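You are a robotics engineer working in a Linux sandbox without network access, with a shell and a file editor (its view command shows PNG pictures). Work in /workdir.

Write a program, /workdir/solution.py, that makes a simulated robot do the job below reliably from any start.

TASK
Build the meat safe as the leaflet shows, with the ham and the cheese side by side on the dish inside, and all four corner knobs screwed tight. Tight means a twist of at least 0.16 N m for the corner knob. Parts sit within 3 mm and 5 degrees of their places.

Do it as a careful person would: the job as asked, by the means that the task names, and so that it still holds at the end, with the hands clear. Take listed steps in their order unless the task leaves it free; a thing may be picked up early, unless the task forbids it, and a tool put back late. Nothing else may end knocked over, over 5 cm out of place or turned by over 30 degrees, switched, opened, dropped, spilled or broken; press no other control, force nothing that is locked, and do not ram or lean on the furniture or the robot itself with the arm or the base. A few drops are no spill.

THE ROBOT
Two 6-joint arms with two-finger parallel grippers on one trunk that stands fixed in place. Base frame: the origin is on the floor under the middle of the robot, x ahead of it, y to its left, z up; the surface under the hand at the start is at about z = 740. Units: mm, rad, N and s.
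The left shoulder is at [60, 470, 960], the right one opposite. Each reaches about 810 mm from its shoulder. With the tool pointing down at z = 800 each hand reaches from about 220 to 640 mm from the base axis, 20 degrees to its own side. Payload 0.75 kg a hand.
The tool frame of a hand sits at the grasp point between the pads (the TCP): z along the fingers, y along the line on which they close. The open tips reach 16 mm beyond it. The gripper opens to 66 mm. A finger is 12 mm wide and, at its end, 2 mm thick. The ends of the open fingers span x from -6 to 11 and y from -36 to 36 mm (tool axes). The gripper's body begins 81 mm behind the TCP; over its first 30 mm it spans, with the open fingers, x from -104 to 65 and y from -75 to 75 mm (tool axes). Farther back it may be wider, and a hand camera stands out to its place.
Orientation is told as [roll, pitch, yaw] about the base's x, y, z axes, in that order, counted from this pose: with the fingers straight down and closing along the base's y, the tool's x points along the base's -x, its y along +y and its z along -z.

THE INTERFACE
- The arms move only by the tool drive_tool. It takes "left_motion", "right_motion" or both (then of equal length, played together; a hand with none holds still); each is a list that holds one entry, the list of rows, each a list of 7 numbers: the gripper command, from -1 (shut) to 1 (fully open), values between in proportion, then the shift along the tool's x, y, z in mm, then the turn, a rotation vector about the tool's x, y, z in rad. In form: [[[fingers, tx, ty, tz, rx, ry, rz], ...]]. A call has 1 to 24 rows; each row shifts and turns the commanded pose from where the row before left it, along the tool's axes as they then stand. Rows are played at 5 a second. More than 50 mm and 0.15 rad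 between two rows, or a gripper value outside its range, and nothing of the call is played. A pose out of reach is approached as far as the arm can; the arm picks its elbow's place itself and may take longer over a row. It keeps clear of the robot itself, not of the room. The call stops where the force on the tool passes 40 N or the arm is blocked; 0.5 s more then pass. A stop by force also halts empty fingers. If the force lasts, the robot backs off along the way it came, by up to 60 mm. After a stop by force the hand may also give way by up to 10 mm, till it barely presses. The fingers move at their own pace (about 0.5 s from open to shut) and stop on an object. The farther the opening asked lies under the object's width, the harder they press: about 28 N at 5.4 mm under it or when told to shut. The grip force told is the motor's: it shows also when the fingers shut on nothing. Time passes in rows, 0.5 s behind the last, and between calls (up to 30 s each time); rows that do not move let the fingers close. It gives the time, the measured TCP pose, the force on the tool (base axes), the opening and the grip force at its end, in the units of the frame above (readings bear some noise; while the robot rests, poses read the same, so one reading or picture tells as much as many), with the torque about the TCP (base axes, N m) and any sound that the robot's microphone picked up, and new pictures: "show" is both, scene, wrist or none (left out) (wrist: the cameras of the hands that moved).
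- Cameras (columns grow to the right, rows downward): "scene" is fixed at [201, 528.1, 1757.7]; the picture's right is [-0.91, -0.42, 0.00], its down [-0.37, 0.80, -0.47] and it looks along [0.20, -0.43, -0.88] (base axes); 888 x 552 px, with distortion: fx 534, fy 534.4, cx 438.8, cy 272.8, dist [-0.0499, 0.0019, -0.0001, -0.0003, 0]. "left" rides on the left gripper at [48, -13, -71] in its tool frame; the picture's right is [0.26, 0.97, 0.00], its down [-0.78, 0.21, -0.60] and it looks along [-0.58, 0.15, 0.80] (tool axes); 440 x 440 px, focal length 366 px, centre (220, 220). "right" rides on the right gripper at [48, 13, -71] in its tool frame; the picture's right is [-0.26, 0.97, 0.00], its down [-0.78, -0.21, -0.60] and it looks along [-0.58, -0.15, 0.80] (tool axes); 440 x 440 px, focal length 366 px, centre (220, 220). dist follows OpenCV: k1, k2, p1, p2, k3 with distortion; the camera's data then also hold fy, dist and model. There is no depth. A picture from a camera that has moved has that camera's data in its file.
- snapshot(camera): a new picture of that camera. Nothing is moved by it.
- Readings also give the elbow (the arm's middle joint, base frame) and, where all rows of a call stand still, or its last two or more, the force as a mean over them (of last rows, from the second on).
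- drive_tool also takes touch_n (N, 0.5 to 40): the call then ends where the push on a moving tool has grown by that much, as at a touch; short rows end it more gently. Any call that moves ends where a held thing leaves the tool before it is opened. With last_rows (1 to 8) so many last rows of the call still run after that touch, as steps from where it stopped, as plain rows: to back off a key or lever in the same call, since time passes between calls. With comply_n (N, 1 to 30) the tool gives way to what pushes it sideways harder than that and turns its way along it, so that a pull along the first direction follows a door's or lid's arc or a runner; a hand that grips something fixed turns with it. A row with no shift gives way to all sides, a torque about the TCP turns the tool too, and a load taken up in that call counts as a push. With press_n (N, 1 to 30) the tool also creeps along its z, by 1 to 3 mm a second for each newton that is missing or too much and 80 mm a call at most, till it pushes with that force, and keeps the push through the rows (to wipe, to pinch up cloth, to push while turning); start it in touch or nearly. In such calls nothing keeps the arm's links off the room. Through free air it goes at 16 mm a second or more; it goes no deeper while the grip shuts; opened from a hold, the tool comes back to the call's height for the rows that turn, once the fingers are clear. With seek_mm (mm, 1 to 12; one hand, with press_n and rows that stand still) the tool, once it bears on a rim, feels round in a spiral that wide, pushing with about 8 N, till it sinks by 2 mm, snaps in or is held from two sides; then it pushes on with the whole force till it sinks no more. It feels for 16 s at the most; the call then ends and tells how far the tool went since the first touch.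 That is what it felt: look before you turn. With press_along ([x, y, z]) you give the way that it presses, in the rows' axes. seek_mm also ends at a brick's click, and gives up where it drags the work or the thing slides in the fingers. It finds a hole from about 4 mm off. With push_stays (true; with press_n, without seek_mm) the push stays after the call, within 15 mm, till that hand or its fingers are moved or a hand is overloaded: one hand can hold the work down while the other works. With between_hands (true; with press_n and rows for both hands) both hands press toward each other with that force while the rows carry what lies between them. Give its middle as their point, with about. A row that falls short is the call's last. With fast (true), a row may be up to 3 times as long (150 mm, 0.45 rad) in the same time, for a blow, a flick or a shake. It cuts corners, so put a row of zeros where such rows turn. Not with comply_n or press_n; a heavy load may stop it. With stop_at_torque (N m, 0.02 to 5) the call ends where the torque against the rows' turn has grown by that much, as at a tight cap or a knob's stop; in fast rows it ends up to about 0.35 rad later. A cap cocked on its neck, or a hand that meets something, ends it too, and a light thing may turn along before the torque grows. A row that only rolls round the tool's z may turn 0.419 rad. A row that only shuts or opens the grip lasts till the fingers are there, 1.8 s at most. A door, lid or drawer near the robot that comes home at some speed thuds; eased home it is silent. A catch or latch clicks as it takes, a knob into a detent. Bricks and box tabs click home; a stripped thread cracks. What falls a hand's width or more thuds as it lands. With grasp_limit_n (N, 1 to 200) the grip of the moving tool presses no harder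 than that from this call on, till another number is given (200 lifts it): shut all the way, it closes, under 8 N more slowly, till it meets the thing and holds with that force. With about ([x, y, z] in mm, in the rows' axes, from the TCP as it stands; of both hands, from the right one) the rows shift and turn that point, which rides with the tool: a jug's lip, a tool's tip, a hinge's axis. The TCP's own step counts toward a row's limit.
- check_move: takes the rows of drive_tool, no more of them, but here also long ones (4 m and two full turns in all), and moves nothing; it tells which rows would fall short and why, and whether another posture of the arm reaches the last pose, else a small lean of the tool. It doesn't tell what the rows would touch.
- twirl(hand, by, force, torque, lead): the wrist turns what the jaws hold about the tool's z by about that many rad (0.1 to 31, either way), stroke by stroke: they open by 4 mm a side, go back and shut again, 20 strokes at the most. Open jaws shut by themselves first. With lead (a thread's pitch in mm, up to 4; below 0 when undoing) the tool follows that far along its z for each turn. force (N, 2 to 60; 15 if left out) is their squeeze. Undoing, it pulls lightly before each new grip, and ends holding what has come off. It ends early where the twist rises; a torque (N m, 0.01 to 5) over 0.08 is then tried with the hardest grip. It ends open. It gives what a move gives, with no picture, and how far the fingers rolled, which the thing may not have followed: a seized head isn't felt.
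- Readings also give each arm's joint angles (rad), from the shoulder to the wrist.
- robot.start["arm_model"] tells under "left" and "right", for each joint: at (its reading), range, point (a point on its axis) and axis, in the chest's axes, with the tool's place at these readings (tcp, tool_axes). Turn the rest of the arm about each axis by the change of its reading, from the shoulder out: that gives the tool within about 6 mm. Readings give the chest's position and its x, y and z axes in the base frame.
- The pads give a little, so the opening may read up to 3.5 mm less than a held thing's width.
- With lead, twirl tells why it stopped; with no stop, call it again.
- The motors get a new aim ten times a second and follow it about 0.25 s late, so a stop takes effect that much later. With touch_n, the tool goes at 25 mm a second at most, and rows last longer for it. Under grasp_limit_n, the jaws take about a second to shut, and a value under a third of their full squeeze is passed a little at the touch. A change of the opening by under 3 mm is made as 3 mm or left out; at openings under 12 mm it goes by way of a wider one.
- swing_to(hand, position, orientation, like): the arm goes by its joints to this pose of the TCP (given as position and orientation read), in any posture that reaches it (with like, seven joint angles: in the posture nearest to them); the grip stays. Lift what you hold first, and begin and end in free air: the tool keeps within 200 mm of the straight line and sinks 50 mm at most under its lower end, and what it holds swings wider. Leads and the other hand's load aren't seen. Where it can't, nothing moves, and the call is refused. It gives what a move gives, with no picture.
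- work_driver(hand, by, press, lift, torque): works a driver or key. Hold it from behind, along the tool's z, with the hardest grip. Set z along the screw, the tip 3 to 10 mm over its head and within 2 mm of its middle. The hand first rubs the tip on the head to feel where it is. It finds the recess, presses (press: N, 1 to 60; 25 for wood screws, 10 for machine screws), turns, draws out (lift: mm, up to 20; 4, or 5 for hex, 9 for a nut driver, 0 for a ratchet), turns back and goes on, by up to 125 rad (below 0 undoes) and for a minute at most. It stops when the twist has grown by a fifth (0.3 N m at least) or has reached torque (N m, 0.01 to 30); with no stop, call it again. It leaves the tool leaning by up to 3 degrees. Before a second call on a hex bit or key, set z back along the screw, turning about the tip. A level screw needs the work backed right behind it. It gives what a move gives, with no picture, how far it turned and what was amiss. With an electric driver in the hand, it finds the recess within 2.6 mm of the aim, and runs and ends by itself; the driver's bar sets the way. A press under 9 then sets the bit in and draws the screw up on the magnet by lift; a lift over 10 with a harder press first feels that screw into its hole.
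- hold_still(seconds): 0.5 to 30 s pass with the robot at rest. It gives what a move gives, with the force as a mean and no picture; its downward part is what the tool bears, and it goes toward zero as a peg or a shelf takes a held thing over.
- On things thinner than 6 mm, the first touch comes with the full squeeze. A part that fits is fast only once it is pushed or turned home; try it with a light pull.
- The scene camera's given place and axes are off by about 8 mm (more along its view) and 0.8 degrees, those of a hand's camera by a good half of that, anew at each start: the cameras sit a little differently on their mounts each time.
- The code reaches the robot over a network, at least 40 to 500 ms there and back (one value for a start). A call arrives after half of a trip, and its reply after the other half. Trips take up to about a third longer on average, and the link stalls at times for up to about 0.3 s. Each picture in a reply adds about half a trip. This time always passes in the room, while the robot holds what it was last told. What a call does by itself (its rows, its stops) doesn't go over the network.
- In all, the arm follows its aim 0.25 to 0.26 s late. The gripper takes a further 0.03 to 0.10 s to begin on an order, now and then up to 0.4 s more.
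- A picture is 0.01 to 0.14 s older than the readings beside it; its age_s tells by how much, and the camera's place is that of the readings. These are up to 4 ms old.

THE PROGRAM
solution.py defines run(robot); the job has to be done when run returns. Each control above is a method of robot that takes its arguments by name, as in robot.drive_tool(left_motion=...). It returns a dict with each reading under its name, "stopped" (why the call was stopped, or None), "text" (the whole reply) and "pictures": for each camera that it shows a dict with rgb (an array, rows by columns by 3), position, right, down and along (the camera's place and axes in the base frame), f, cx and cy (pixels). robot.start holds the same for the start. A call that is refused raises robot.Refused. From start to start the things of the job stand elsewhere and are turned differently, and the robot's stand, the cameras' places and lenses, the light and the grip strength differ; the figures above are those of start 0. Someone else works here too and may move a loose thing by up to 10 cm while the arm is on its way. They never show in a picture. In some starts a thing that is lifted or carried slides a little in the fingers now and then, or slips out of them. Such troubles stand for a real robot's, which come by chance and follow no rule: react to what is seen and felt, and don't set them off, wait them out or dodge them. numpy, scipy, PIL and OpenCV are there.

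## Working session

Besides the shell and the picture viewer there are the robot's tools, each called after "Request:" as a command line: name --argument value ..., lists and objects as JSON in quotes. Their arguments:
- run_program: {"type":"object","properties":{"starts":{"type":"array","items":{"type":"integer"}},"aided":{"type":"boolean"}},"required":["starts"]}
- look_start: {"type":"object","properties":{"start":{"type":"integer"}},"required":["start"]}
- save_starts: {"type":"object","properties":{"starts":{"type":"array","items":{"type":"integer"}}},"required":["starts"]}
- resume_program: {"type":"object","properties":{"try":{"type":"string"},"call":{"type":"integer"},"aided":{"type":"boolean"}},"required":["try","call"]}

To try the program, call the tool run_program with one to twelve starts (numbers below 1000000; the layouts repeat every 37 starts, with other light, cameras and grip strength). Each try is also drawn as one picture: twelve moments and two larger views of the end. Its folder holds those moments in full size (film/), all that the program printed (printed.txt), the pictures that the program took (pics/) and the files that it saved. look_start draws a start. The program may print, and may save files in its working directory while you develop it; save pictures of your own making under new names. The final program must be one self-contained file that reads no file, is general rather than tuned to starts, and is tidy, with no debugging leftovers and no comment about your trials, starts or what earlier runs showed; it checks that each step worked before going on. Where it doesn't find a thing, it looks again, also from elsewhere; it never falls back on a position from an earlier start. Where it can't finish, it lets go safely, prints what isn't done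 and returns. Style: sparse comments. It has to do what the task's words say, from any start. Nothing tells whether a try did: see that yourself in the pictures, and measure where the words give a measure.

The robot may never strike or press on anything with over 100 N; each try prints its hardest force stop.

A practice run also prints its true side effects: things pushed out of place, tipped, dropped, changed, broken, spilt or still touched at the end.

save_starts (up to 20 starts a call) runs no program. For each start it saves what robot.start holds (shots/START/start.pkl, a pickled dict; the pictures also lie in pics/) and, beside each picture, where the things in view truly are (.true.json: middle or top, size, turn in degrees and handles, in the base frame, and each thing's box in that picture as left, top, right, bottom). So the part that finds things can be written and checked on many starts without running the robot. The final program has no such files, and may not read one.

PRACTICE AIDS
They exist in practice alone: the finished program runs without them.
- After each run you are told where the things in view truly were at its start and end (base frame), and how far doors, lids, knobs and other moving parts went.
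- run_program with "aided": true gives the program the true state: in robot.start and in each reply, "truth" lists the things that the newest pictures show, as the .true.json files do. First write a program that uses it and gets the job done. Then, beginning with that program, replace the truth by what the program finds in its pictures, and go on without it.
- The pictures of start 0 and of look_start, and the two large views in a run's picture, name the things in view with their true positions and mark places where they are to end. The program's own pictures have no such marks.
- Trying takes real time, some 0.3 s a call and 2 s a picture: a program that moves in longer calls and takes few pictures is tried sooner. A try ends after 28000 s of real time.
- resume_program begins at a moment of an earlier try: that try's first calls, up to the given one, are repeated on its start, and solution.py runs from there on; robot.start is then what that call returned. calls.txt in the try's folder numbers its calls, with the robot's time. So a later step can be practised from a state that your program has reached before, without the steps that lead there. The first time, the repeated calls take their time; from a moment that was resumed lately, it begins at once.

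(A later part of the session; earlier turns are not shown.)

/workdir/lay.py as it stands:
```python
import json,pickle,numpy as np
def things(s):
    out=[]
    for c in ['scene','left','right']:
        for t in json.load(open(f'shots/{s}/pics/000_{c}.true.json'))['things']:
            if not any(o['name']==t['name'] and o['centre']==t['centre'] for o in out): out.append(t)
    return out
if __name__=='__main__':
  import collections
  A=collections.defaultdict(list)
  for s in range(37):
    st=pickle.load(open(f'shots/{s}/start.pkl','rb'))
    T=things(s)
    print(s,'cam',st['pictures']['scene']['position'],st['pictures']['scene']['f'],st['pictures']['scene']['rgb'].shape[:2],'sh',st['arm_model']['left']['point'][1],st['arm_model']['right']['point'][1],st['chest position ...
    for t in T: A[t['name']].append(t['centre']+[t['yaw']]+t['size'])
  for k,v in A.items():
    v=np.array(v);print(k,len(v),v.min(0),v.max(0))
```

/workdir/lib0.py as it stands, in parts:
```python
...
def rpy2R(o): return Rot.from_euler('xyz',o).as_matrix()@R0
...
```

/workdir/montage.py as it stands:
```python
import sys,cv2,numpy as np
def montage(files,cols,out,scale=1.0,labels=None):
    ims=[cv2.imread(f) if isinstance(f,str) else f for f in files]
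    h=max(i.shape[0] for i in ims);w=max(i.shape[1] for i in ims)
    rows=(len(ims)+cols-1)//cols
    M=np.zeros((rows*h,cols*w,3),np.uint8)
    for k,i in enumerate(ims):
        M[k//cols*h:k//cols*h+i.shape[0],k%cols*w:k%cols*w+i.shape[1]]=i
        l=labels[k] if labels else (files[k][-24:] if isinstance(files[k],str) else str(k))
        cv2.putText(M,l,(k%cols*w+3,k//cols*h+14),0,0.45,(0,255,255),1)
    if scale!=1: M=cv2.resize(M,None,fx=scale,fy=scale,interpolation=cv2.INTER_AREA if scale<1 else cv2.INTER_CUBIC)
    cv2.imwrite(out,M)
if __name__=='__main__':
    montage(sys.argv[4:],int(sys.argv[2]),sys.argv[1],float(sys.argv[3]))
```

View /workdir/v/a.png

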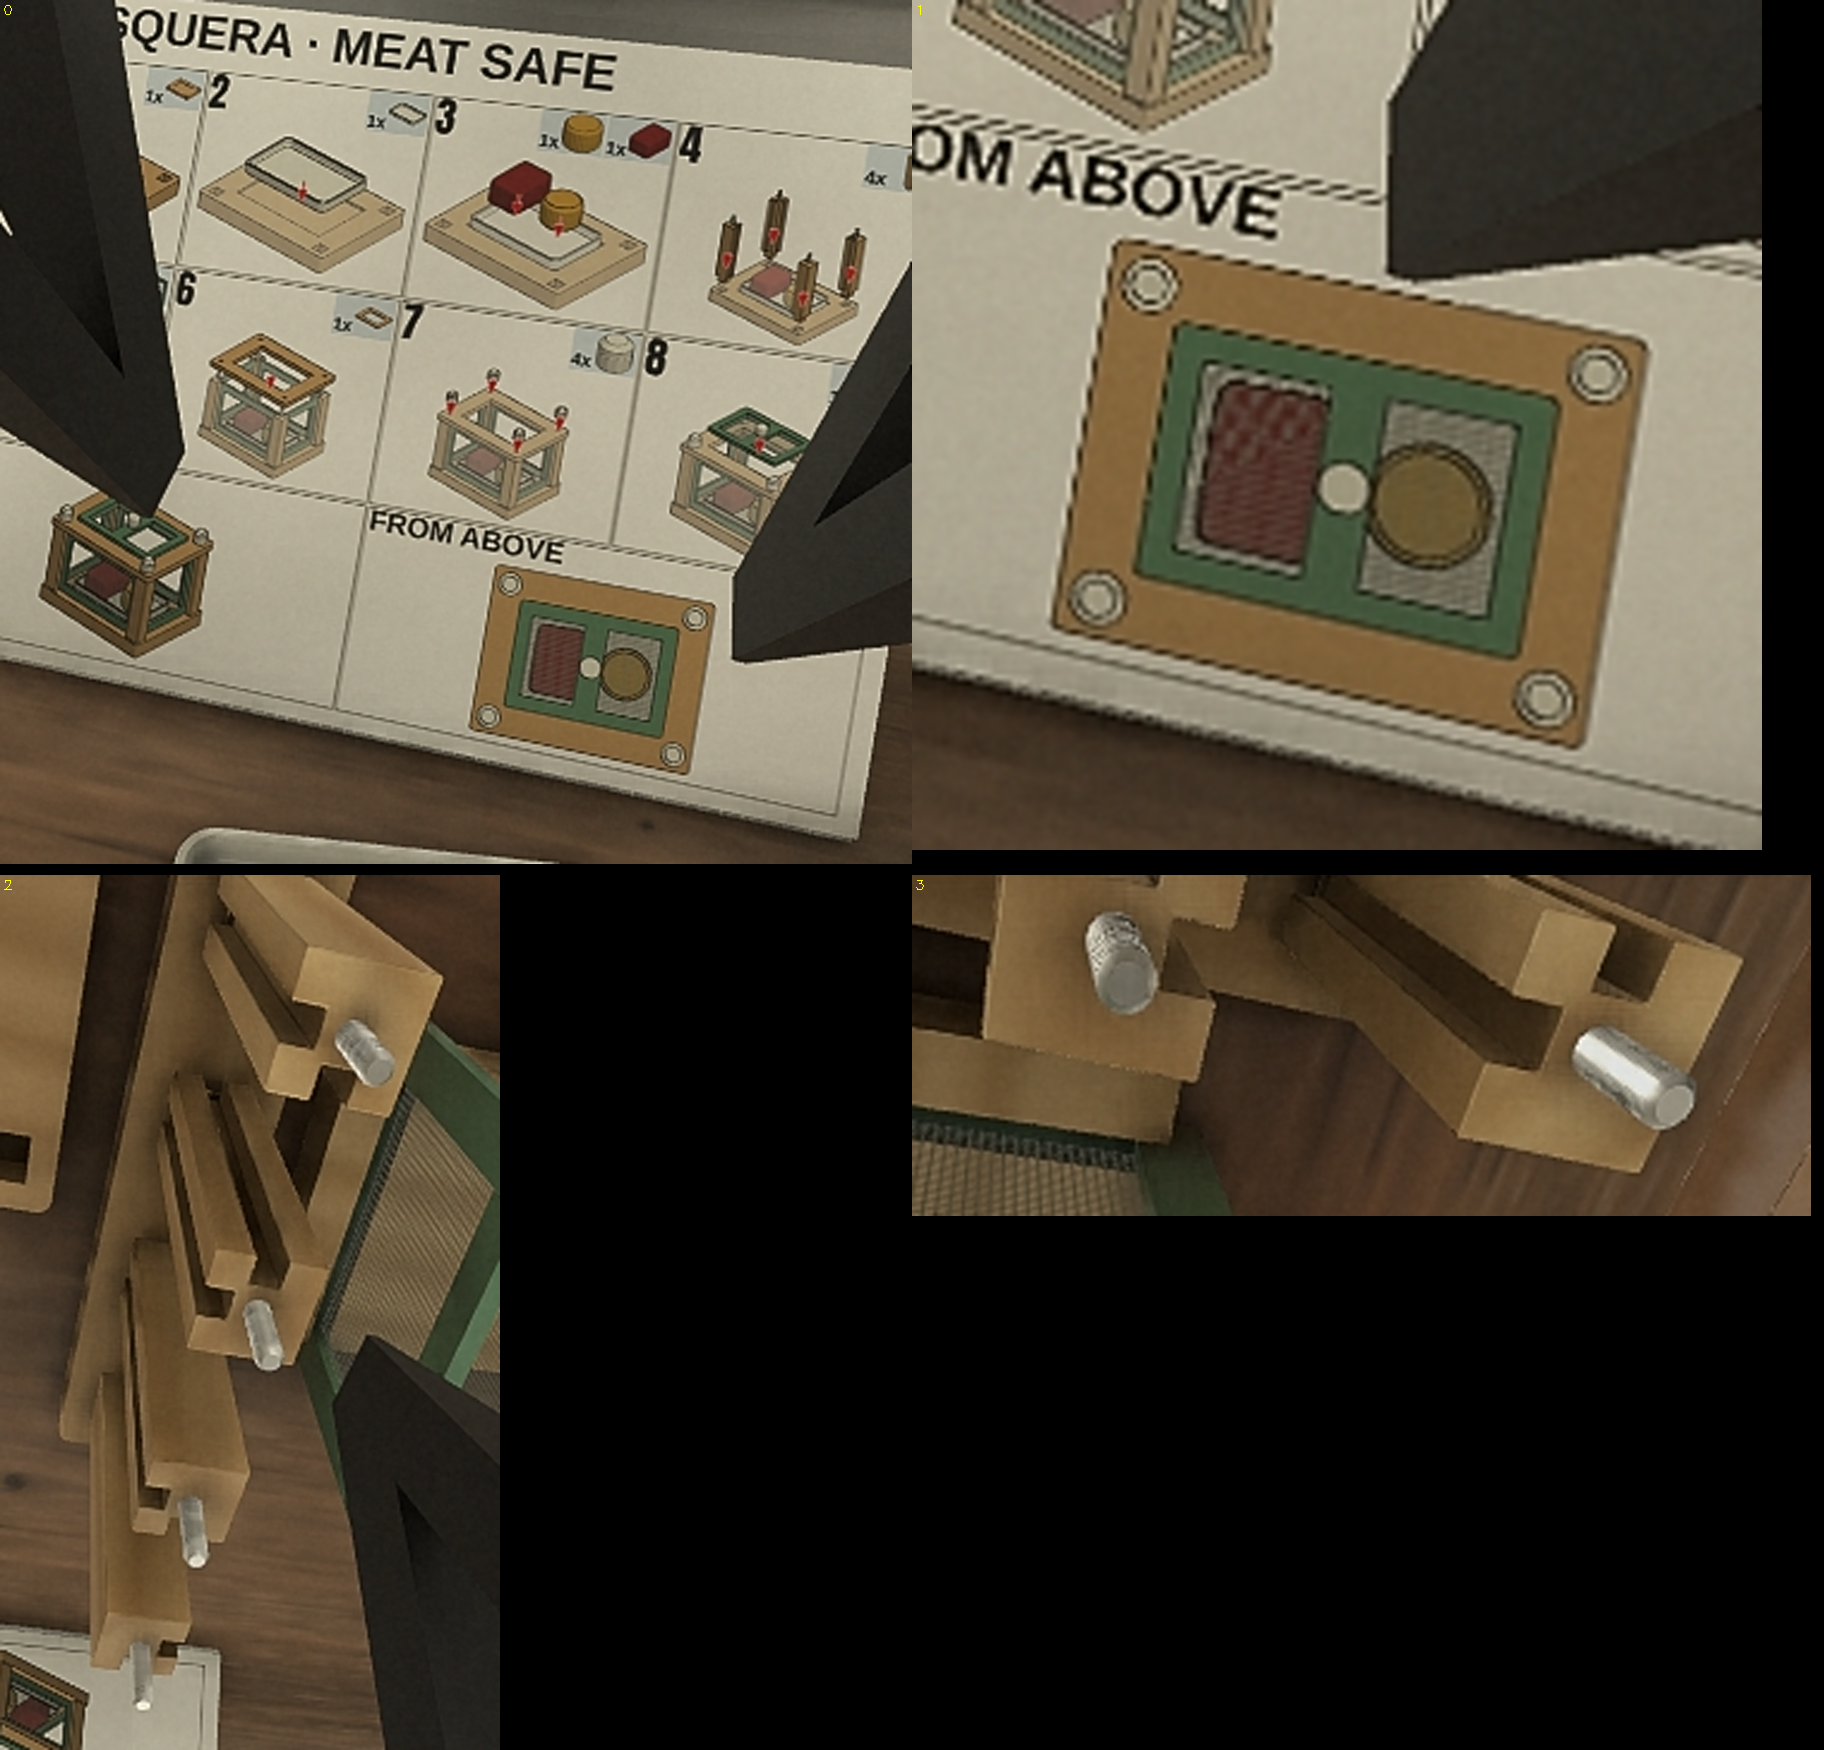

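View /workdir/runs/004_start0/film.png

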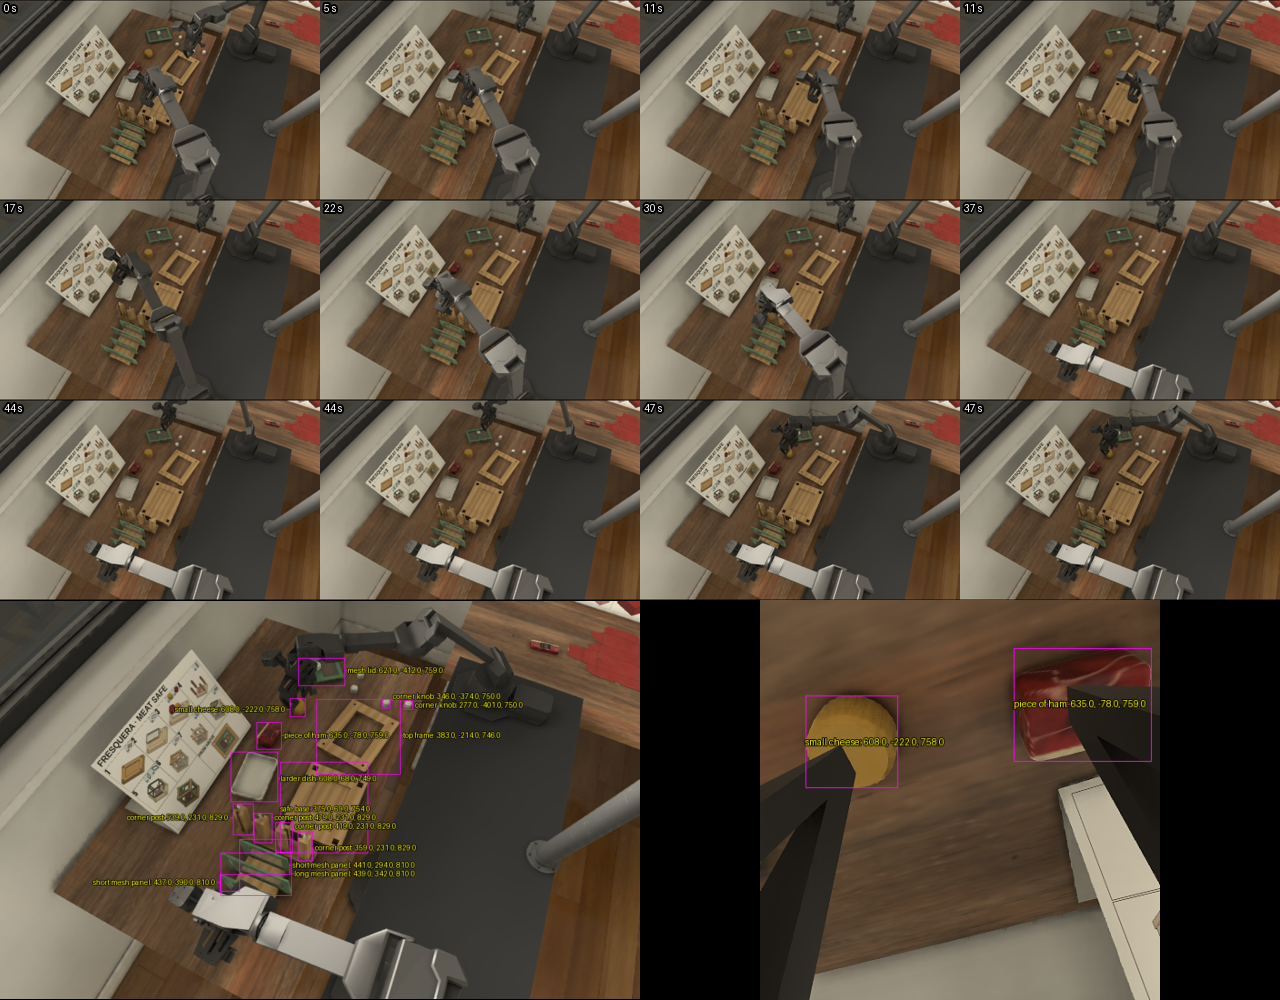

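```bash
cd /workdir; cat > kin0.py <<'E'
import numpy as np,pickle
from scipy.spatial.transform import Rotation as Rot
from lib0 import rpy2R
IDX=[0,1,3,4,5,6]
def fk(m,q):
    T=np.eye(4)
    for i in IDX:
        a=np.array(m['axis'][i]);a/=np.linalg.norm(a);p=np.array(m['point'][i])
        R=Rot.from_rotvec(a*(q[i]-m['at'][i])).as_matrix()
        E=np.eye(4);E[:3,:3]=R;E[:3,3]=p-R@p;T=T@E
    M=np.eye(4);M[:3,:3]=np.array(m['tool_axes']).T;M[:3,3]=m['tcp']
    T=T@M;T[2,3]+=960
    return T
if __name__=='__main__':
    st=pickle.load(open('shots/0/start.pkl','rb'))
    for r in pickle.load(open('runs/004_start0/log.pkl','rb')):
        s=r['side'];T=fk(st['arm_model'][s],r[s+'_joint angles'])
        print(s,(T[:3,3]-r[s+'_position']).round(1),np.degrees(Rot.from_matrix(T[:3,:3]@rpy2R(r[s+'_orientation']).T).as_rotvec()).round(2),r[s+'_joint angles'],(r.get('stopped')), [l for l in r['text'].split('\n') if not l.startswith(('left','right','ch','cl'))])
    np.set_printoptions(suppress=True,precision=3)
    for k in (0,1,2):
      st=pickle.load(open(f'shots/{k}/start.pkl','rb'))
      for s in ('left','right'):
        m=st['arm_model'][s]
        T=np.eye(4);P=[];A=[]
        for i in IDX:
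            a=np.array(m['axis'][i]);a/=np.linalg.norm(a);p=np.array(m['point'][i])
            P.append(T[:3,:3]@p+T[:3,3]);A.append(T[:3,:3]@a)
            R=Rot.from_rotvec(a*(0-m['at'][i])).as_matrix()
            E=np.eye(4);E[:3,:3]=R;E[:3,3]=p-R@p;T=T@E
        if k==0: print(s,np.hstack([P,A]));print(fk(m,[0]*7))
        else: print(s,fk(m,[0]*7)[:3,3])
E
python3 kin0.py
```

```text
left [ 0.2 -0.1  0.1] [ 0.01 -0.05 -0.  ] [0.738, 0.258, 0.0, 1.443, 0.0, 1.466, 0.735] None []
left [ 0.1  0.  -0. ] [ 0.01 -0.05 -0.  ] [0.738, 0.258, 0.0, 1.443, 0.0, 1.466, 0.735] None []
left [ 0.1  0.1 -0.1] [ 0.01 -0.05 -0.  ] [0.738, 0.258, 0.0, 1.443, 0.0, 1.466, 0.735] None []
right [-0.1 -0.3 -0.4] [-0.08  0.   -0.05] [0.485, -0.169, 0.0, 1.901, 0.007, 1.415, 0.487] None []
left [-0.5  0.1 -0.6] [ 0.11  0.05 -0.07] [0.976, 0.44, 0.0, 1.154, -0.002, 1.557, 0.972] None []
left [0.4 0.2 0.3] [-0.03 -0.11  0.13] [0.834, 0.717, 0.0, 0.754, 0.387, 1.991, 0.929] None []
left [ 0.1  0.4 -0.2] [0.03 0.07 0.1 ] [1.025, 0.471, 0.0, 1.461, 0.0, 1.223, 1.021] None []
left [0.6 0.8 0. ] [ 0.03 -0.07  0.06] [0.799, 0.822, 0.0, 0.651, -0.002, 1.67, 0.803] None []
left [-0.4 -0.4  0.3] [-0.05 -0.14  0.03] [0.791, 0.991, 0.0, 0.243, -0.279, 1.621, 0.735] None []
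left [-0.3 -0.1 -1. ] [ 0.11  0.09 -0.01] [0.66, 0.84, 0.0, 0.599, -0.246, 1.407, 0.665] None []
left [-0.1  0.2  0. ] [-0.02 -0.06 -0.  ] [0.688, 0.993, 0.0, 0.258, -0.248, 1.578, 0.651] None []
left [-0.5 -0.   0.1] [ 0.02  0.   -0.  ] [0.618, 0.712, 0.0, 1.164, -0.272, 0.969, 0.731] None []
left [-0.5  0.1 -0.1] [ 0.07 -0.02 -0.06] [0.501, 0.307, 0.0, 1.314, 0.049, 1.614, 0.494] None []
left [0.  0.2 0.3] [-0.03  0.01  0.03] [0.426, -0.07, 0.0, 1.977, 0.049, 1.323, 0.405] None []
left [0.2 0.1 0.2] [-0.03 -0.12 -0.06] [0.326, 0.176, 0.0, 1.623, 0.042, 1.435, 0.312] None []
left [ 0.2  0.5 -0.2] [0.09 0.01 0.07] [0.492, 0.29, 0.0, 1.522, 0.056, 1.415, 2.054] None []
left [-0.3 -0.1 -0.3] [ 0.1   0.13 -0.  ] [0.304, 0.185, 0.0, 1.62, 0.042, 1.435, 1.868] None []
left [-0.1 -0.6 -0.1] [ 0.01 -0.05  0.  ] [0.079, 0.164, 0.0, 1.789, 0.026, 1.293, 1.641] None []
left [-0.1 -0.4  0. ] [-0.06  0.04 -0.06] [-0.059, -0.019, 0.0, 1.937, 0.014, 1.325, -0.068] None []
right [-0.2 -0.   0.1] [-0.06 -0.02  0.06] [0.775, 0.112, 0.0, 1.916, 0.005, 1.117, 0.771] None []
right [0.4 0.2 0.2] [ 0.04 -0.08  0.06] [0.302, 0.063, 0.0, 2.222, 0.014, 0.855, 0.291] None []
right [ 0.6 -0.4  0.5] [-0.   -0.12 -0.05] [0.12, 0.621, 0.0, 1.326, 0.014, 1.203, 0.115] None []
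right [ 0.5 -0.1  0.8] [ 0.06 -0.12 -0.  ] [0.555, 1.094, 0.0, 0.394, 0.009, 1.676, 0.55] None []
left [[ 60.    470.    -48.      0.      0.     -1.   ]
 [ 60.    470.      0.     -0.      1.      0.   ]
 [119.602 470.019 299.96   -0.      1.      0.   ]
 [119.606 469.991 499.888  -0.      0.     -1.   ]
 [119.549 469.974 599.915  -0.      1.      0.   ]
 [119.586 470.005 704.64   -0.      0.     -1.   ]]
[[   1.       0.001   -0.001  119.548]
 [  -0.001    1.      -0.     469.978]
 [   0.001    0.       1.    1759.66 ]
 [   0.       0.       0.       1.   ]]
right [[  60.    -470.     -48.1      0.       0.       1.   ]
 [  60.    -470.       0.       0.       1.       0.   ]
 [ 119.479 -469.987  300.023    0.       1.      -0.   ]
 [ 119.49  -469.996  500.065   -0.       0.       1.   ]
 [ 119.448 -470.032  600.044    0.       1.      -0.   ]
 [ 119.395 -469.911  704.768   -0.       0.       1.   ]]
[[   1.      -0.001   -0.001  119.284]
 [   0.001    1.       0.    -469.96 ]
 [   0.001   -0.       1.    1759.79 ]
 [   0.       0.       0.       1.   ]]
left [ 119.575  469.999 1759.758]
right [ 119.503 -470.045 1759.775]
left [ 119.455  469.964 1759.759]
right [ 119.442 -470.067 1759.751]
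```

```bash
cd /workdir; python3 -c "
from lay import *
SL=np.array([60,470]);SR=np.array([60,-470])
d=lambda p,S:int(np.linalg.norm(np.array(p[:2])-S))
for s in range(37):
    T=things(s);b=T[0];a=np.radians(b['yaw']);a=a if a<0 else a-np.pi
    u=np.array([np.cos(a),np.sin(a)]);v=np.array([-u[1],u[0]])
    C=[np.array(b['centre'][:2])+i*96*u+j*71*v for i,j in((-1,-1),(-1,1),(1,-1),(1,1))]
    g=lambda n:[t for t in T if n in t['name']]
    print(s,b['centre'][:2],'corners NL,FL,NR,FR L',[d(c,SL) for c in C],'R',[d(c,SR) for c in C],'dish',d(g('dish')[0]['centre'],SL),d(g('dish')[0]['centre'],SR),'ham',d(g('ham')[0]['centre'],SL),d(g('ham')[0]['centre'],SR),'chee',d(g('chee')[0]['centre'],SR),'post4',d(g('post')[3]['centre'],SL),'lid',d(g('lid')[0]['centre'],SR))
"
```

```text
0 [375.0, 69.0] corners NL,FL,NR,FR L [390, 487, 557, 629] R [676, 743, 505, 591] dish 679 767 ham 794 695 chee 601 post4 535 lid 563
1 [359.0, 56.0] corners NL,FL,NR,FR L [391, 500, 547, 629] R [672, 721, 489, 555] dish 617 731 ham 747 617 chee 509 post4 483 lid 587
2 [369.0, 53.0] corners NL,FL,NR,FR L [401, 518, 546, 636] R [679, 723, 493, 551] dish 634 772 ham 734 660 chee 630 post4 518 lid 699
3 [387.0, -38.0] corners NL,FL,NR,FR L [487, 558, 668, 721] R [573, 660, 423, 535] dish 702 711 ham 852 656 chee 543 post4 556 lid 623
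4 [398.0, 64.0] corners NL,FL,NR,FR L [409, 511, 570, 647] R [682, 751, 512, 601] dish 681 729 ham 789 647 chee 622 post4 487 lid 611
5 [369.0, -42.0] corners NL,FL,NR,FR L [478, 579, 638, 717] R [589, 646, 410, 488] dish 731 675 ham 836 573 chee 549 post4 592 lid 587
6 [367.0, 94.0] corners NL,FL,NR,FR L [366, 464, 533, 604] R [695, 761, 523, 607] dish 608 808 ham 696 704 chee 591 post4 591 lid 654
7 [401.0, 52.0] corners NL,FL,NR,FR L [420, 512, 589, 658] R [665, 742, 504, 602] dish 655 780 ham 777 709 chee 611 post4 528 lid 665
8 [374.0, -49.0] corners NL,FL,NR,FR L [488, 569, 663, 725] R [569, 644, 405, 505] dish 718 733 ham 788 604 chee 587 post4 562 lid 594
9 [479.0, -91.0] corners NL,FL,NR,FR L [581, 665, 752, 819] R [578, 680, 451, 576] dish 806 725 ham 924 586 chee 559 post4 632 lid 627
10 [391.0, -47.0] corners NL,FL,NR,FR L [495, 580, 667, 732] R [578, 656, 417, 520] dish 744 696 ham 811 609 chee 560 post4 562 lid 672
11 [396.0, -5.0] corners NL,FL,NR,FR L [462, 564, 622, 701] R [627, 692, 454, 541] dish 677 722 ham 859 585 chee 552 post4 585 lid 538
12 [416.0, -1.0] corners NL,FL,NR,FR L [471, 553, 647, 709] R [619, 707, 470, 581] dish 756 721 ham 896 648 chee 560 post4 575 lid 646
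13 [362.0, 60.0] corners NL,FL,NR,FR L [389, 485, 558, 628] R [665, 728, 491, 574] dish 615 717 ham 756 587 chee 649 post4 535 lid 641
14 [393.0, -45.0] corners NL,FL,NR,FR L [494, 596, 651, 732] R [595, 658, 421, 506] dish 714 721 ham 871 594 chee 573 post4 531 lid 630
15 [413.0, 53.0] corners NL,FL,NR,FR L [429, 544, 573, 664] R [690, 749, 513, 589] dish 697 792 ham 831 710 chee 619 post4 551 lid 736
16 [424.0, -7.0] corners NL,FL,NR,FR L [480, 576, 645, 719] R [629, 708, 469, 571] dish 726 722 ham 837 659 chee 578 post4 536 lid 658
17 [431.0, 105.0] corners NL,FL,NR,FR L [401, 502, 563, 639] R [721, 803, 565, 666] dish 675 809 ham 788 740 chee 642 post4 597 lid 674
18 [399.0, -107.0] corners NL,FL,NR,FR L [549, 642, 715, 788] R [540, 616, 377, 478] dish 700 736 ham 837 635 chee 537 post4 559 lid 676
19 [442.0, 7.0] corners NL,FL,NR,FR L [480, 580, 641, 719] R [650, 730, 491, 594] dish 716 785 ham 830 671 chee 608 post4 533 lid 620
20 [380.0, -35.0] corners NL,FL,NR,FR L [479, 559, 655, 716] R [580, 659, 420, 523] dish 709 683 ham 824 591 chee 682 post4 609 lid 663
21 [380.0, 57.0] corners NL,FL,NR,FR L [406, 526, 545, 639] R [689, 731, 503, 560] dish 680 760 ham 797 692 chee 558 post4 515 lid 688
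22 [376.0, 104.0] corners NL,FL,NR,FR L [365, 478, 517, 602] R [718, 772, 538, 609] dish 599 777 ham 736 650 chee 554 post4 563 lid 592
23 [368.0, 56.0] corners NL,FL,NR,FR L [398, 474, 579, 633] R [647, 728, 490, 593] dish 679 756 ham 786 597 chee 669 post4 494 lid 553
24 [395.0, -46.0] corners NL,FL,NR,FR L [496, 602, 649, 734] R [599, 659, 422, 503] dish 746 692 ham 857 599 chee 565 post4 543 lid 549
25 [378.0, -47.0] corners NL,FL,NR,FR L [488, 569, 664, 725] R [571, 648, 409, 512] dish 674 685 ham 789 616 chee 621 post4 567 lid 579
26 [379.0, 90.0] corners NL,FL,NR,FR L [376, 474, 544, 615] R [694, 763, 525, 614] dish 611 771 ham 757 645 chee 717 post4 477 lid 708
27 [404.0, 55.0] corners NL,FL,NR,FR L [420, 527, 575, 658] R [681, 746, 508, 592] dish 653 763 ham 754 651 chee 539 post4 519 lid 668
28 [357.0, 51.0] corners NL,FL,NR,FR L [395, 479, 571, 632] R [648, 719, 480, 572] dish 649 752 ham 779 682 chee 611 post4 520 lid 551
29 [460.0, -110.0] corners NL,FL,NR,FR L [585, 679, 748, 823] R [566, 656, 420, 535] dish 785 723 ham 899 657 chee 567 post4 645 lid 669
30 [360.0, -40.0] corners NL,FL,NR,FR L [474, 549, 652, 709] R [568, 643, 404, 505] dish 710 650 ham 810 494 chee 480 post4 528 lid 555
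31 [461.0, 71.0] corners NL,FL,NR,FR L [448, 560, 594, 683] R [717, 792, 554, 648] dish 677 804 ham 852 723 chee 637 post4 559 lid 630
32 [431.0, 19.0] corners NL,FL,NR,FR L [464, 568, 621, 703] R [659, 733, 494, 589] dish 678 747 ham 844 633 chee 606 post4 583 lid 691
33 [391.0, -44.0] corners NL,FL,NR,FR L [491, 586, 657, 730] R [588, 658, 420, 513] dish 706 708 ham 865 513 chee 567 post4 564 lid 532
34 [453.0, -98.0] corners NL,FL,NR,FR L [571, 655, 743, 809] R [562, 657, 425, 546] dish 815 669 ham 970 530 chee 667 post4 640 lid 671
35 [402.0, 16.0] corners NL,FL,NR,FR L [449, 542, 616, 687] R [638, 713, 474, 572] dish 678 754 ham 836 663 chee 532 post4 515 lid 691
36 [379.0, 7.0] corners NL,FL,NR,FR L [445, 560, 588, 680] R [644, 689, 459, 521] dish 708 690 ham 790 600 chee 579 post4 520 lid 682
```

```bash
cd /workdir
cat > lib0.py <<'E'
import numpy as np, cv2, pickle
from scipy.spatial.transform import Rotation as Rot
np.set_printoptions(suppress=True,precision=3,linewidth=170)
R0=np.diag([-1.,1,-1])
def rpy2R(o): return Rot.from_euler('xyz',o).as_matrix()@R0
def R2rpy(R): return Rot.from_matrix(R@R0).as_euler('xyz')
def Rz(a): c,s=np.cos(a),np.sin(a);return np.array([[c,-s,0],[s,c,0],[0,0,1.]])
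def Ry(a): c,s=np.cos(a),np.sin(a);return np.array([[c,0,s],[0,1.,0],[-s,0,c]])
def Rx(a): c,s=np.cos(a),np.sin(a);return np.array([[1.,0,0],[0,c,-s],[0,s,c]])
def pose(p,R=np.eye(3)): T=np.eye(4);T[:3,:3]=R;T[:3,3]=p;return T
SG={'left':-1,'right':1}
def fk(side,q):
    s=SG[side];S=np.array([60,-470*s,960.])
    A=Rz(s*q[0])@Ry(q[1]);B=A@Ry(q[2]);R=B@Rz(s*q[3])@Ry(q[4])@Rz(s*q[5])
    return pose(S+A@[59.55,0,300]+B@[0,0,300]+R@[0,0,199.8],R)
def ik(side,T):
    s=SG[side];w=T[:3,3]-199.8*T[:3,2]-[60,-470*s,960.]
    L1=np.hypot(59.55,300);ph=np.arctan2(59.55,300)
    th=np.arctan2(w[1],w[0]);r=np.hypot(w[0],w[1]);d=np.linalg.norm(w)
    c=(d*d-L1**2-300**2)/(2*L1*300)
    if c>1: return None
    b=np.arccos(c);a1=np.arctan2(r,w[2])-np.arctan2(300*np.sin(b),L1+300*np.cos(b))
    M=(Rz(th)@Ry(a1+b)).T@T[:3,:3]
    return np.array([s*th,a1-ph,b+ph,s*np.arctan2(M[1,2],M[0,2]),np.arccos(np.clip(M[2,2],-1,1)),s*np.arctan2(M[2,1],-M[2,0])])
def tool(p,yaw=0,tilt=0,roll=0): return pose(p,Rz(yaw)@Ry(-tilt)@Rx(roll)@R0)
LOG=[]
class Arm:
    def __init__(s,robot,side):
        s.r=robot;s.side=side;s.last=robot.start;s.T=s.meas();s.g=1.0
    def meas(s): return pose(s.last[s.side+'_position'],rpy2R(s.last[s.side+'_orientation']))
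    def note(s,tag=''):
        M=s.meas();T=s.T
        print(s.side,tag,'cmd',T[:3,3].round(1),'err',(M[:3,3]-T[:3,3]).round(1),'dq',((ik(s.side,M)-ik(s.side,T))*1000).round(1) if ik(s.side,T) is not None and ik(s.side,M) is not None else None,'F',s.last[s.side+'_wrist_force'],'w',s.last[s.side+'_grip_width'],s.last['stopped'],s.last['clock'],[l for l in s.last['text'].split('\n') if not l.startswith(('left','right','ch','cl'))])
        LOG.append(dict(s.last,cmd=T.copy(),side=s.side,tag=tag))
    def swing(s,T):
        s.last=s.r.swing_to(hand=s.side,position=[float(x) for x in T[:3,3]],orientation=[float(x) for x in R2rpy(T[:3,:3])]);s.T=T.copy();s.note('swing')
    def go(s,T,g=None,step=30,astep=0.12,hold=1,tag='',**kw):
        if g is not None: s.g=g
        rv=Rot.from_matrix(s.T[:3,:3].T@T[:3,:3]).as_rotvec();d=T[:3,3]-s.T[:3,3]
        n=max(1,int(np.ceil(max(np.linalg.norm(d)/step,np.linalg.norm(rv)/astep))))
        rows=[];Rc=s.T[:3,:3].copy()
        for i in range(n):
            rows.append([s.g]+list(Rc.T@d/n)+list(rv/n));Rc=Rc@Rot.from_rotvec(rv/n).as_matrix()
        rows+=[[s.g,0,0,0,0,0,0]]*hold
        rows=[[float(x) for x in r] for r in rows]
        while rows:
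            k=dict(kw)
            if len(rows)>24: k.pop('show',None)
            s.last=s.r.drive_tool(**{s.side+'_motion':[rows[:24]]},**k);rows=rows[24:]
        s.T=T.copy();s.note(tag)
        return s.last
def save(): pickle.dump(LOG,open('log.pkl','wb'))
def truth(r,name): return [t for t in r['truth'] if name in t['name']]
E
cat lib0.py > solution.py; cat >> solution.py <<'E'
def view(side,c,rng):
    for k in range(2000):
        yaw=rng.uniform(-2.0,2.0);tilt=rng.uniform(-0.5,0.5);roll=rng.uniform(-0.3,0.3)
        T=tool([0,0,0],yaw,tilt,roll);d=rng.uniform(270,380)
        ray=T[:3,:3]@np.array([-0.38,0,0.92])
        T[:3,3]=c-ray*d-T[:3,:3]@[48,0,-71]
        q=ik(side,T)
        if q is not None and q[2]>0.45 and abs(q[5])<2.6 and 0.4<q[4]<2.1 and T[2,3]>(960 if side=='left' else 880) and T[0,3]>200: return T
def run(robot):
    L=Arm(robot,'left');R=Arm(robot,'right');rng=np.random.default_rng(0)
    b=np.array(truth(robot.start,'base')[0]['centre'])
    R.swing(tool([330,-400,1000]))
    L.swing(tool([350,200,1000]))
    V=[view('left',b,rng) for i in range(16)];V.sort(key=lambda T:ik('left',T)[5])
    for T in V: L.go(T,show='wrist',tag='cal')
    L.go(tool([350,400,1000]))
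    V=[view('right',b,rng) for i in range(16)];V.sort(key=lambda T:ik('right',T)[5])
    for T in V: R.go(T,show='wrist',tag='cal')
    # small steps
    T=tool([b[0],b[1]-160,900]);R.go(T)
    for ax in range(3):
        for d in [1,1,1,2,2,2,-1,-1,-1,-2,-2,-2,-2,-2,4]:
            T[ax,3]+=d;R.go(T,hold=0)
    # push base
    R.go(tool([b[0]+125,b[1]-70,850]),g=-1)
    R.go(tool([b[0]+125,b[1]-70,772]),show='wrist')
    for i in range(8):
        r=R.go(tool([b[0]+115-i*8,b[1]-70,772]),step=4,show='wrist' if i==7 else 'none')
    R.go(tool([b[0]+90,b[1]-70,900]),show='both')
    save()
E
```

```text
(no output)
```

Request:
run_program --starts '[1,3]' --aided true

```text
start 1: the program ran to its end; ended at 128 s after 92 calls; force stops 0; side effects: none; picture: runs/005_start1/film.png
truly, at the start (base frame, mm): safe base middle [359.0, 56.0, 754.0], turned -96.0 degrees; larder dish middle [540.0, 82.0, 749.0], turned 90.0 degrees; piece of ham middle [550.0, -94.0, 759.0], turned -93.0 degrees; small cheese middle [472.0, -170.0, 758.0], turned 94.0 degrees; corner post middle [314.0, 225.0, 829.0], turned -81.0 degrees; corner post middle [373.0, 234.0, 829.0], turned -171.0 degrees; corner post middle [433.0, 243.0, 829.0], turned -81.0 degrees; corner post middle [492.0, 252.0, 829.0], turned 9.0 degrees; long mesh panel middle [415.0, 492.0, 810.0], turned -4.0 degrees; short mesh panel middle [412.0, 444.0, 810.0], turned -4.0 degrees; long mesh panel middle [408.0, 397.0, 810.0], turned -4.0 degrees; short mesh panel middle [404.0, 349.0, 810.0], turned -4.0 degrees; top frame middle [333.0, -214.0, 746.0], turned -90.0 degrees; mesh lid middle [631.0, -332.0, 759.0], turned -166.0 degrees; corner knob middle [311.0, -368.0,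 750.0], turned 49.0 degrees; corner knob middle [324.0, -532.0, 750.0], turned -65.0 degrees
truly, at the end (base frame, mm): safe base middle [333.0, 59.0, 754.0], turned -107.0 degrees; larder dish middle [540.0, 82.0, 749.0], turned 90.0 degrees; piece of ham middle [550.0, -94.0, 759.0], turned -93.0 degrees; small cheese middle [472.0, -170.0, 758.0], turned 94.0 degrees; corner post middle [314.0, 225.0, 829.0], turned -81.0 degrees; corner post middle [373.0, 234.0, 829.0], turned -171.0 degrees; corner post middle [433.0, 243.0, 829.0], turned -81.0 degrees; corner post middle [492.0, 252.0, 829.0], turned 9.0 degrees; long mesh panel middle [415.0, 492.0, 810.0], turned -4.0 degrees; short mesh panel middle [412.0, 444.0, 810.0], turned -4.0 degrees; long mesh panel middle [408.0, 397.0, 810.0], turned -4.0 degrees; short mesh panel middle [404.0, 349.0, 810.0], turned -4.0 degrees; top frame middle [333.0, -214.0, 746.0], turned -90.0 degrees; mesh lid middle [631.0, -332.0, 759.0], turned -166.0 degrees; corner knob middle [311.0, -368.0, 750.0], turned 49.0 degrees; corner knob middle [324.0, -532.0, 750.0], turned -65.0 degrees
.8 []
right  cmd [ 359. -104.  908.] err [ -4.2  -4.9 -18.9] dq [-0.3 28.8 19.3  1.5 -5.6 -1.2] F [0.3, -1.1, -2.0] w 65.9 None 104.7 []
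right  cmd [ 359. -104.  907.] err [ -4.2  -4.9 -17.6] dq [-0.3 27.3 17.2  1.5 -2.  -1.2] F [-0.6, -1.2, -2.0] w 65.9 None 105.5 []
right  cmd [ 359. -104.  906.] err [ -3.6  -4.1 -16.5] dq [ 0.  25.6 15.9  0.9 -4.7 -0.6] F [0.3, -0.6, -0.7] w 65.9 None 106.4 []
right  cmd [ 359. -104.  904.] err [ -2.7  -3.  -14.4] dq [-0.3 24.1 10.9  1.8 -3.9 -1.2] F [1.3, 1.8, -0.9] w 65.9 None 107.2 []
right  cmd [ 359. -104.  902.] err [ -2.3  -2.3 -12.3] dq [-0.1 21.   8.5  2.  -3.5 -1. ] F [0.6, 1.9, -0.2] w 65.9 None 108.1 []
right  cmd [ 359. -104.  900.] err [ -1.7  -1.8 -10.2] dq [ 0.1 17.9  6.2  0.8 -2.9 -0.3] F [2.1, 2.5, 0.1] w 65.9 None 109.0 []
right  cmd [ 359. -104.  898.] err [-0.9 -1.3 -8.5] dq [-1.  16.   3.3  1.8 -2.5 -1.7] F [1.7, 2.3, 0.4] w 65.9 None 109.8 []
right  cmd [ 359. -104.  896.] err [-0.6 -1.  -6.6] dq [-1.3 13.8  0.4  2.3  0.6 -2.1] F [1.7, 0.0, 0.6] w 65.9 None 110.7 []
right  cmd [ 359. -104.  900.] err [ -1.   -1.5 -10.7] dq [-1.1 17.9  8.   1.8 -9.  -1.8] F [0.6, 1.5, -0.5] w 65.9 None 111.6 []
right  cmd [484. -14. 850.] err [-24.9 -14.1  -2.2] dq None F [-2.5, -2.6, 1.0] w 0.0 None 113.5 []
right  cmd [484. -14. 772.] err [-26.1 -15.9  -5.2] dq None F [-6.8, -6.6, 1.1] w 0.0 None 114.9 []
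right  cmd [474. -14. 772.] err [-19.1 -21.7 -13.9] dq None F [9.9, 8.2, -2.4] w 0.0 None 116.5 []
right  cmd [466. -14. 772.] err [-14.2 -25.3 -12.7] dq None F [9.2, 7.2, -1.2] w 0.0 None 117.7 []
right  cmd [458. -14. 772.] err [ -9.9 -28.5 -11.3] dq [ -18.1 -222.5  487.2   -4.2 -243.2    6.9] F [10.6, 6.8, -0.4] w 0.0 None 119.0 []
right  cmd [450. -14. 772.] err [ -7.1 -30.8 -10.4] dq [ -23.7 -157.4  353.1   -5.7 -175.3    4. ] F [9.9, 5.2, -0.2] w 0.0 None 120.3 []
right  cmd [442. -14. 772.] err [ -4.3 -32.5  -9.9] dq [ -27.6 -131.3  299.   -10.1 -148.2    8.6] F [10.9, 4.5, 0.7] w 0.0 None 121.5 []
right  cmd [434. -14. 772.] err [ -2.2 -33.5  -9. ] dq [ -31.  -113.4  259.8  -11.3 -125.4    7.8] F [10.2, 5.3, -1.2] w 0.0 None 122.8 []
right  cmd [426. -14. 772.] err [ -0.6 -34.1  -8.3] dq [ -33.4 -102.3  235.2  -12.  -112.4    6.9] F [10.2, 3.6, 1.6] w 0.0 None 124.0 []
right  cmd [418. -14. 772.] err [  0.6 -34.7  -7.5] dq [ -35.5  -97.2  222.3  -12.2 -107.3    7.2] F [10.0, 2.1, 0.6] w 0.0 None 125.3 []
right  cmd [449. -14. 900.] err [-24.3 -15.6  -6.3] dq None F [-4.9, -6.0, -1.3] w 0.0 None 127.3 []

start 3: the program ran to its end; ended at 115 s after 92 calls; force stops 0; side effects: none; picture: runs/005_start3/film.png
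truly, at the start (base frame, mm): safe base middle [387.0, -38.0, 754.0], turned -83.0 degrees; larder dish middle [588.0, 7.0, 749.0], turned 178.0 degrees; piece of ham middle [637.0, -157.0, 759.0], turned -33.0 degrees; small cheese middle [565.0, -270.0, 758.0], turned -116.0 degrees; corner post middle [321.0, 134.0, 829.0], turned -91.0 degrees; corner post middle [381.0, 133.0, 829.0], turned 179.0 degrees; corner post middle [441.0, 131.0, 829.0], turned -91.0 degrees; corner post middle [501.0, 130.0, 829.0], turned -1.0 degrees; long mesh panel middle [454.0, 355.0, 810.0], turned -8.0 degrees; short mesh panel middle [447.0, 307.0, 810.0], turned -8.0 degrees; long mesh panel middle [440.0, 260.0, 810.0], turned -8.0 degrees; short mesh panel middle [434.0, 212.0, 810.0], turned -8.0 degrees; top frame middle [385.0, -313.0, 746.0], turned -94.0 degrees; mesh lid middle [683.0, -458.0, 759.0], turned 93.0 degrees; corner knob middle [402.0, -479.0, 750.0], turned 9.0 degrees; corner knob middle [368.0, -555.0, 750.0], turned 100.0 degrees
truly, at the end (base frame, mm): safe base middle [358.0, -35.0, 754.0], turned -95.0 degrees; larder dish middle [588.0, 7.0, 749.0], turned 178.0 degrees; piece of ham middle [637.0, -157.0, 759.0], turned -33.0 degrees; small cheese middle [565.0, -270.0, 758.0], turned -116.0 degrees; corner post middle [321.0, 134.0, 829.0], turned -91.0 degrees; corner post middle [381.0, 133.0, 829.0], turned 179.0 degrees; corner post middle [441.0, 131.0, 829.0], turned -91.0 degrees; corner post middle [501.0, 130.0, 829.0], turned -1.0 degrees; long mesh panel middle [454.0, 355.0, 810.0], turned -8.0 degrees; short mesh panel middle [447.0, 307.0, 810.0], turned -8.0 degrees; long mesh panel middle [440.0, 260.0, 810.0], turned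 -8.0 degrees; short mesh panel middle [434.0, 212.0, 810.0], turned -8.0 degrees; top frame middle [385.0, -313.0, 746.0], turned -94.0 degrees; mesh lid middle [683.0, -458.0, 759.0], turned 93.0 degrees; corner knob middle [402.0, -479.0, 750.0], turned 9.0 degrees; corner knob middle [368.0, -555.0, 750.0], turned 100.0 degrees
, -1.4] w 65.9 None 94.1 []
right  cmd [ 387. -198.  907.] err [ -4.2  -4.8 -15.1] dq [-1.2 28.3 11.9 -2.8  3.7  2.5] F [1.1, 1.3, -1.3] w 65.9 None 94.9 []
right  cmd [ 387. -198.  906.] err [ -3.9  -4.5 -14. ] dq [-1.2 26.4 10.7 -2.4  3.9  3.4] F [0.0, 0.0, -1.0] w 65.9 None 95.6 []
right  cmd [ 387. -198.  904.] err [ -2.8  -3.7 -11.8] dq [-1.  24.   6.2 -3.5  5.   3.1] F [2.0, 0.1, -0.1] w 65.9 None 96.4 []
right  cmd [ 387. -198.  902.] err [-2.1 -3.  -9.9] dq [-1.  21.   3.9 -2.9  4.8  4. ] F [0.3, 0.5, -0.2] w 65.9 None 97.2 []
right  cmd [ 387. -198.  900.] err [-1.1 -2.4 -8. ] dq [-1.4 18.   1.5 -3.1  3.8  3.8] F [1.4, 0.7, -0.1] w 65.9 None 97.9 []
right  cmd [ 387. -198.  898.] err [-0.7 -1.7 -6.1] dq [-0.6 14.6 -0.3 -3.4  3.9  3.8] F [1.3, 1.2, 1.5] w 65.9 None 98.7 []
right  cmd [ 387. -198.  896.] err [ 0.  -1.4 -4.8] dq [-1.3 12.4 -1.8 -3.   3.3  3. ] F [1.2, 0.7, 0.6] w 65.9 None 99.4 []
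right  cmd [ 387. -198.  900.] err [-1.4 -2.4 -9.1] dq [-0.9 18.8  4.1 -3.1  0.2  3.2] F [1.3, 0.6, -0.2] w 65.9 None 100.2 []
right  cmd [ 512. -108.  850.] err [ -6.   -1.9 -11.5] dq [ 5.   9.3 20.8 -3.1 -0.6  7.2] F [-7.2, -6.0, 0.8] w 0.0 None 102.1 []
right  cmd [ 512. -108.  772.] err [-3.9 -0.8 -6.9] dq [ 4.7 10.1  3.7 -4.7  2.8  8. ] F [2.0, 1.5, 1.4] w 0.0 None 103.5 []
right  cmd [ 502. -108.  772.] err [  0.   -5.5 -15.6] dq [-6.  31.  -7.3 -4.6 -2.1 -2.6] F [8.5, 5.8, 1.0] w 0.0 None 104.9 []
right  cmd [ 494. -108.  772.] err [  4.2  -9.8 -15. ] dq [-14.5  31.1  -9.  -11.2  -1.7  -1.6] F [10.4, 5.0, 0.3] w 0.0 None 106.0 []
right  cmd [ 486. -108.  772.] err [  7.  -13.  -14.3] dq [-21.8  28.8  -6.4 -12.5  -3.5  -1.1] F [9.8, 4.2, 1.3] w 0.0 None 107.2 []
right  cmd [ 478. -108.  772.] err [  8.7 -15.  -13.6] dq [-26.3  28.5  -7.6 -14.1  -0.5  -1.7] F [10.8, 3.2, 1.6] w 0.0 None 108.4 []
right  cmd [ 470. -108.  772.] err [ 11.7 -16.5 -13. ] dq [-31.8  28.8 -10.1 -15.2  -2.6   2.6] F [10.3, 3.6, 2.2] w 0.0 None 109.5 []
right  cmd [ 462. -108.  772.] err [ 13.5 -18.1 -12. ] dq [-36.4  27.1  -9.9 -15.9  -1.7   1.7] F [10.4, 2.8, 1.0] w 0.0 None 110.7 []
right  cmd [ 454. -108.  772.] err [ 15.2 -19.1 -11.4] dq [-39.8  26.6 -10.6 -17.5  -1.8   1.3] F [10.7, 2.2, 1.4] w 0.0 None 111.9 []
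right  cmd [ 446. -108.  772.] err [ 15.5 -19.1 -11. ] dq [-41.3  23.1  -4.7 -15.8  -8.3   1.4] F [9.7, 2.6, 1.0] w 0.0 None 113.0 []
right  cmd [ 477. -108.  900.] err [ -6.4  -3.9 -26.6] dq [ 3.1 36.  23.4 -2.2 -4.3  4.6] F [-0.8, 0.0, -3.0] w 0.0 None 114.8 []
```

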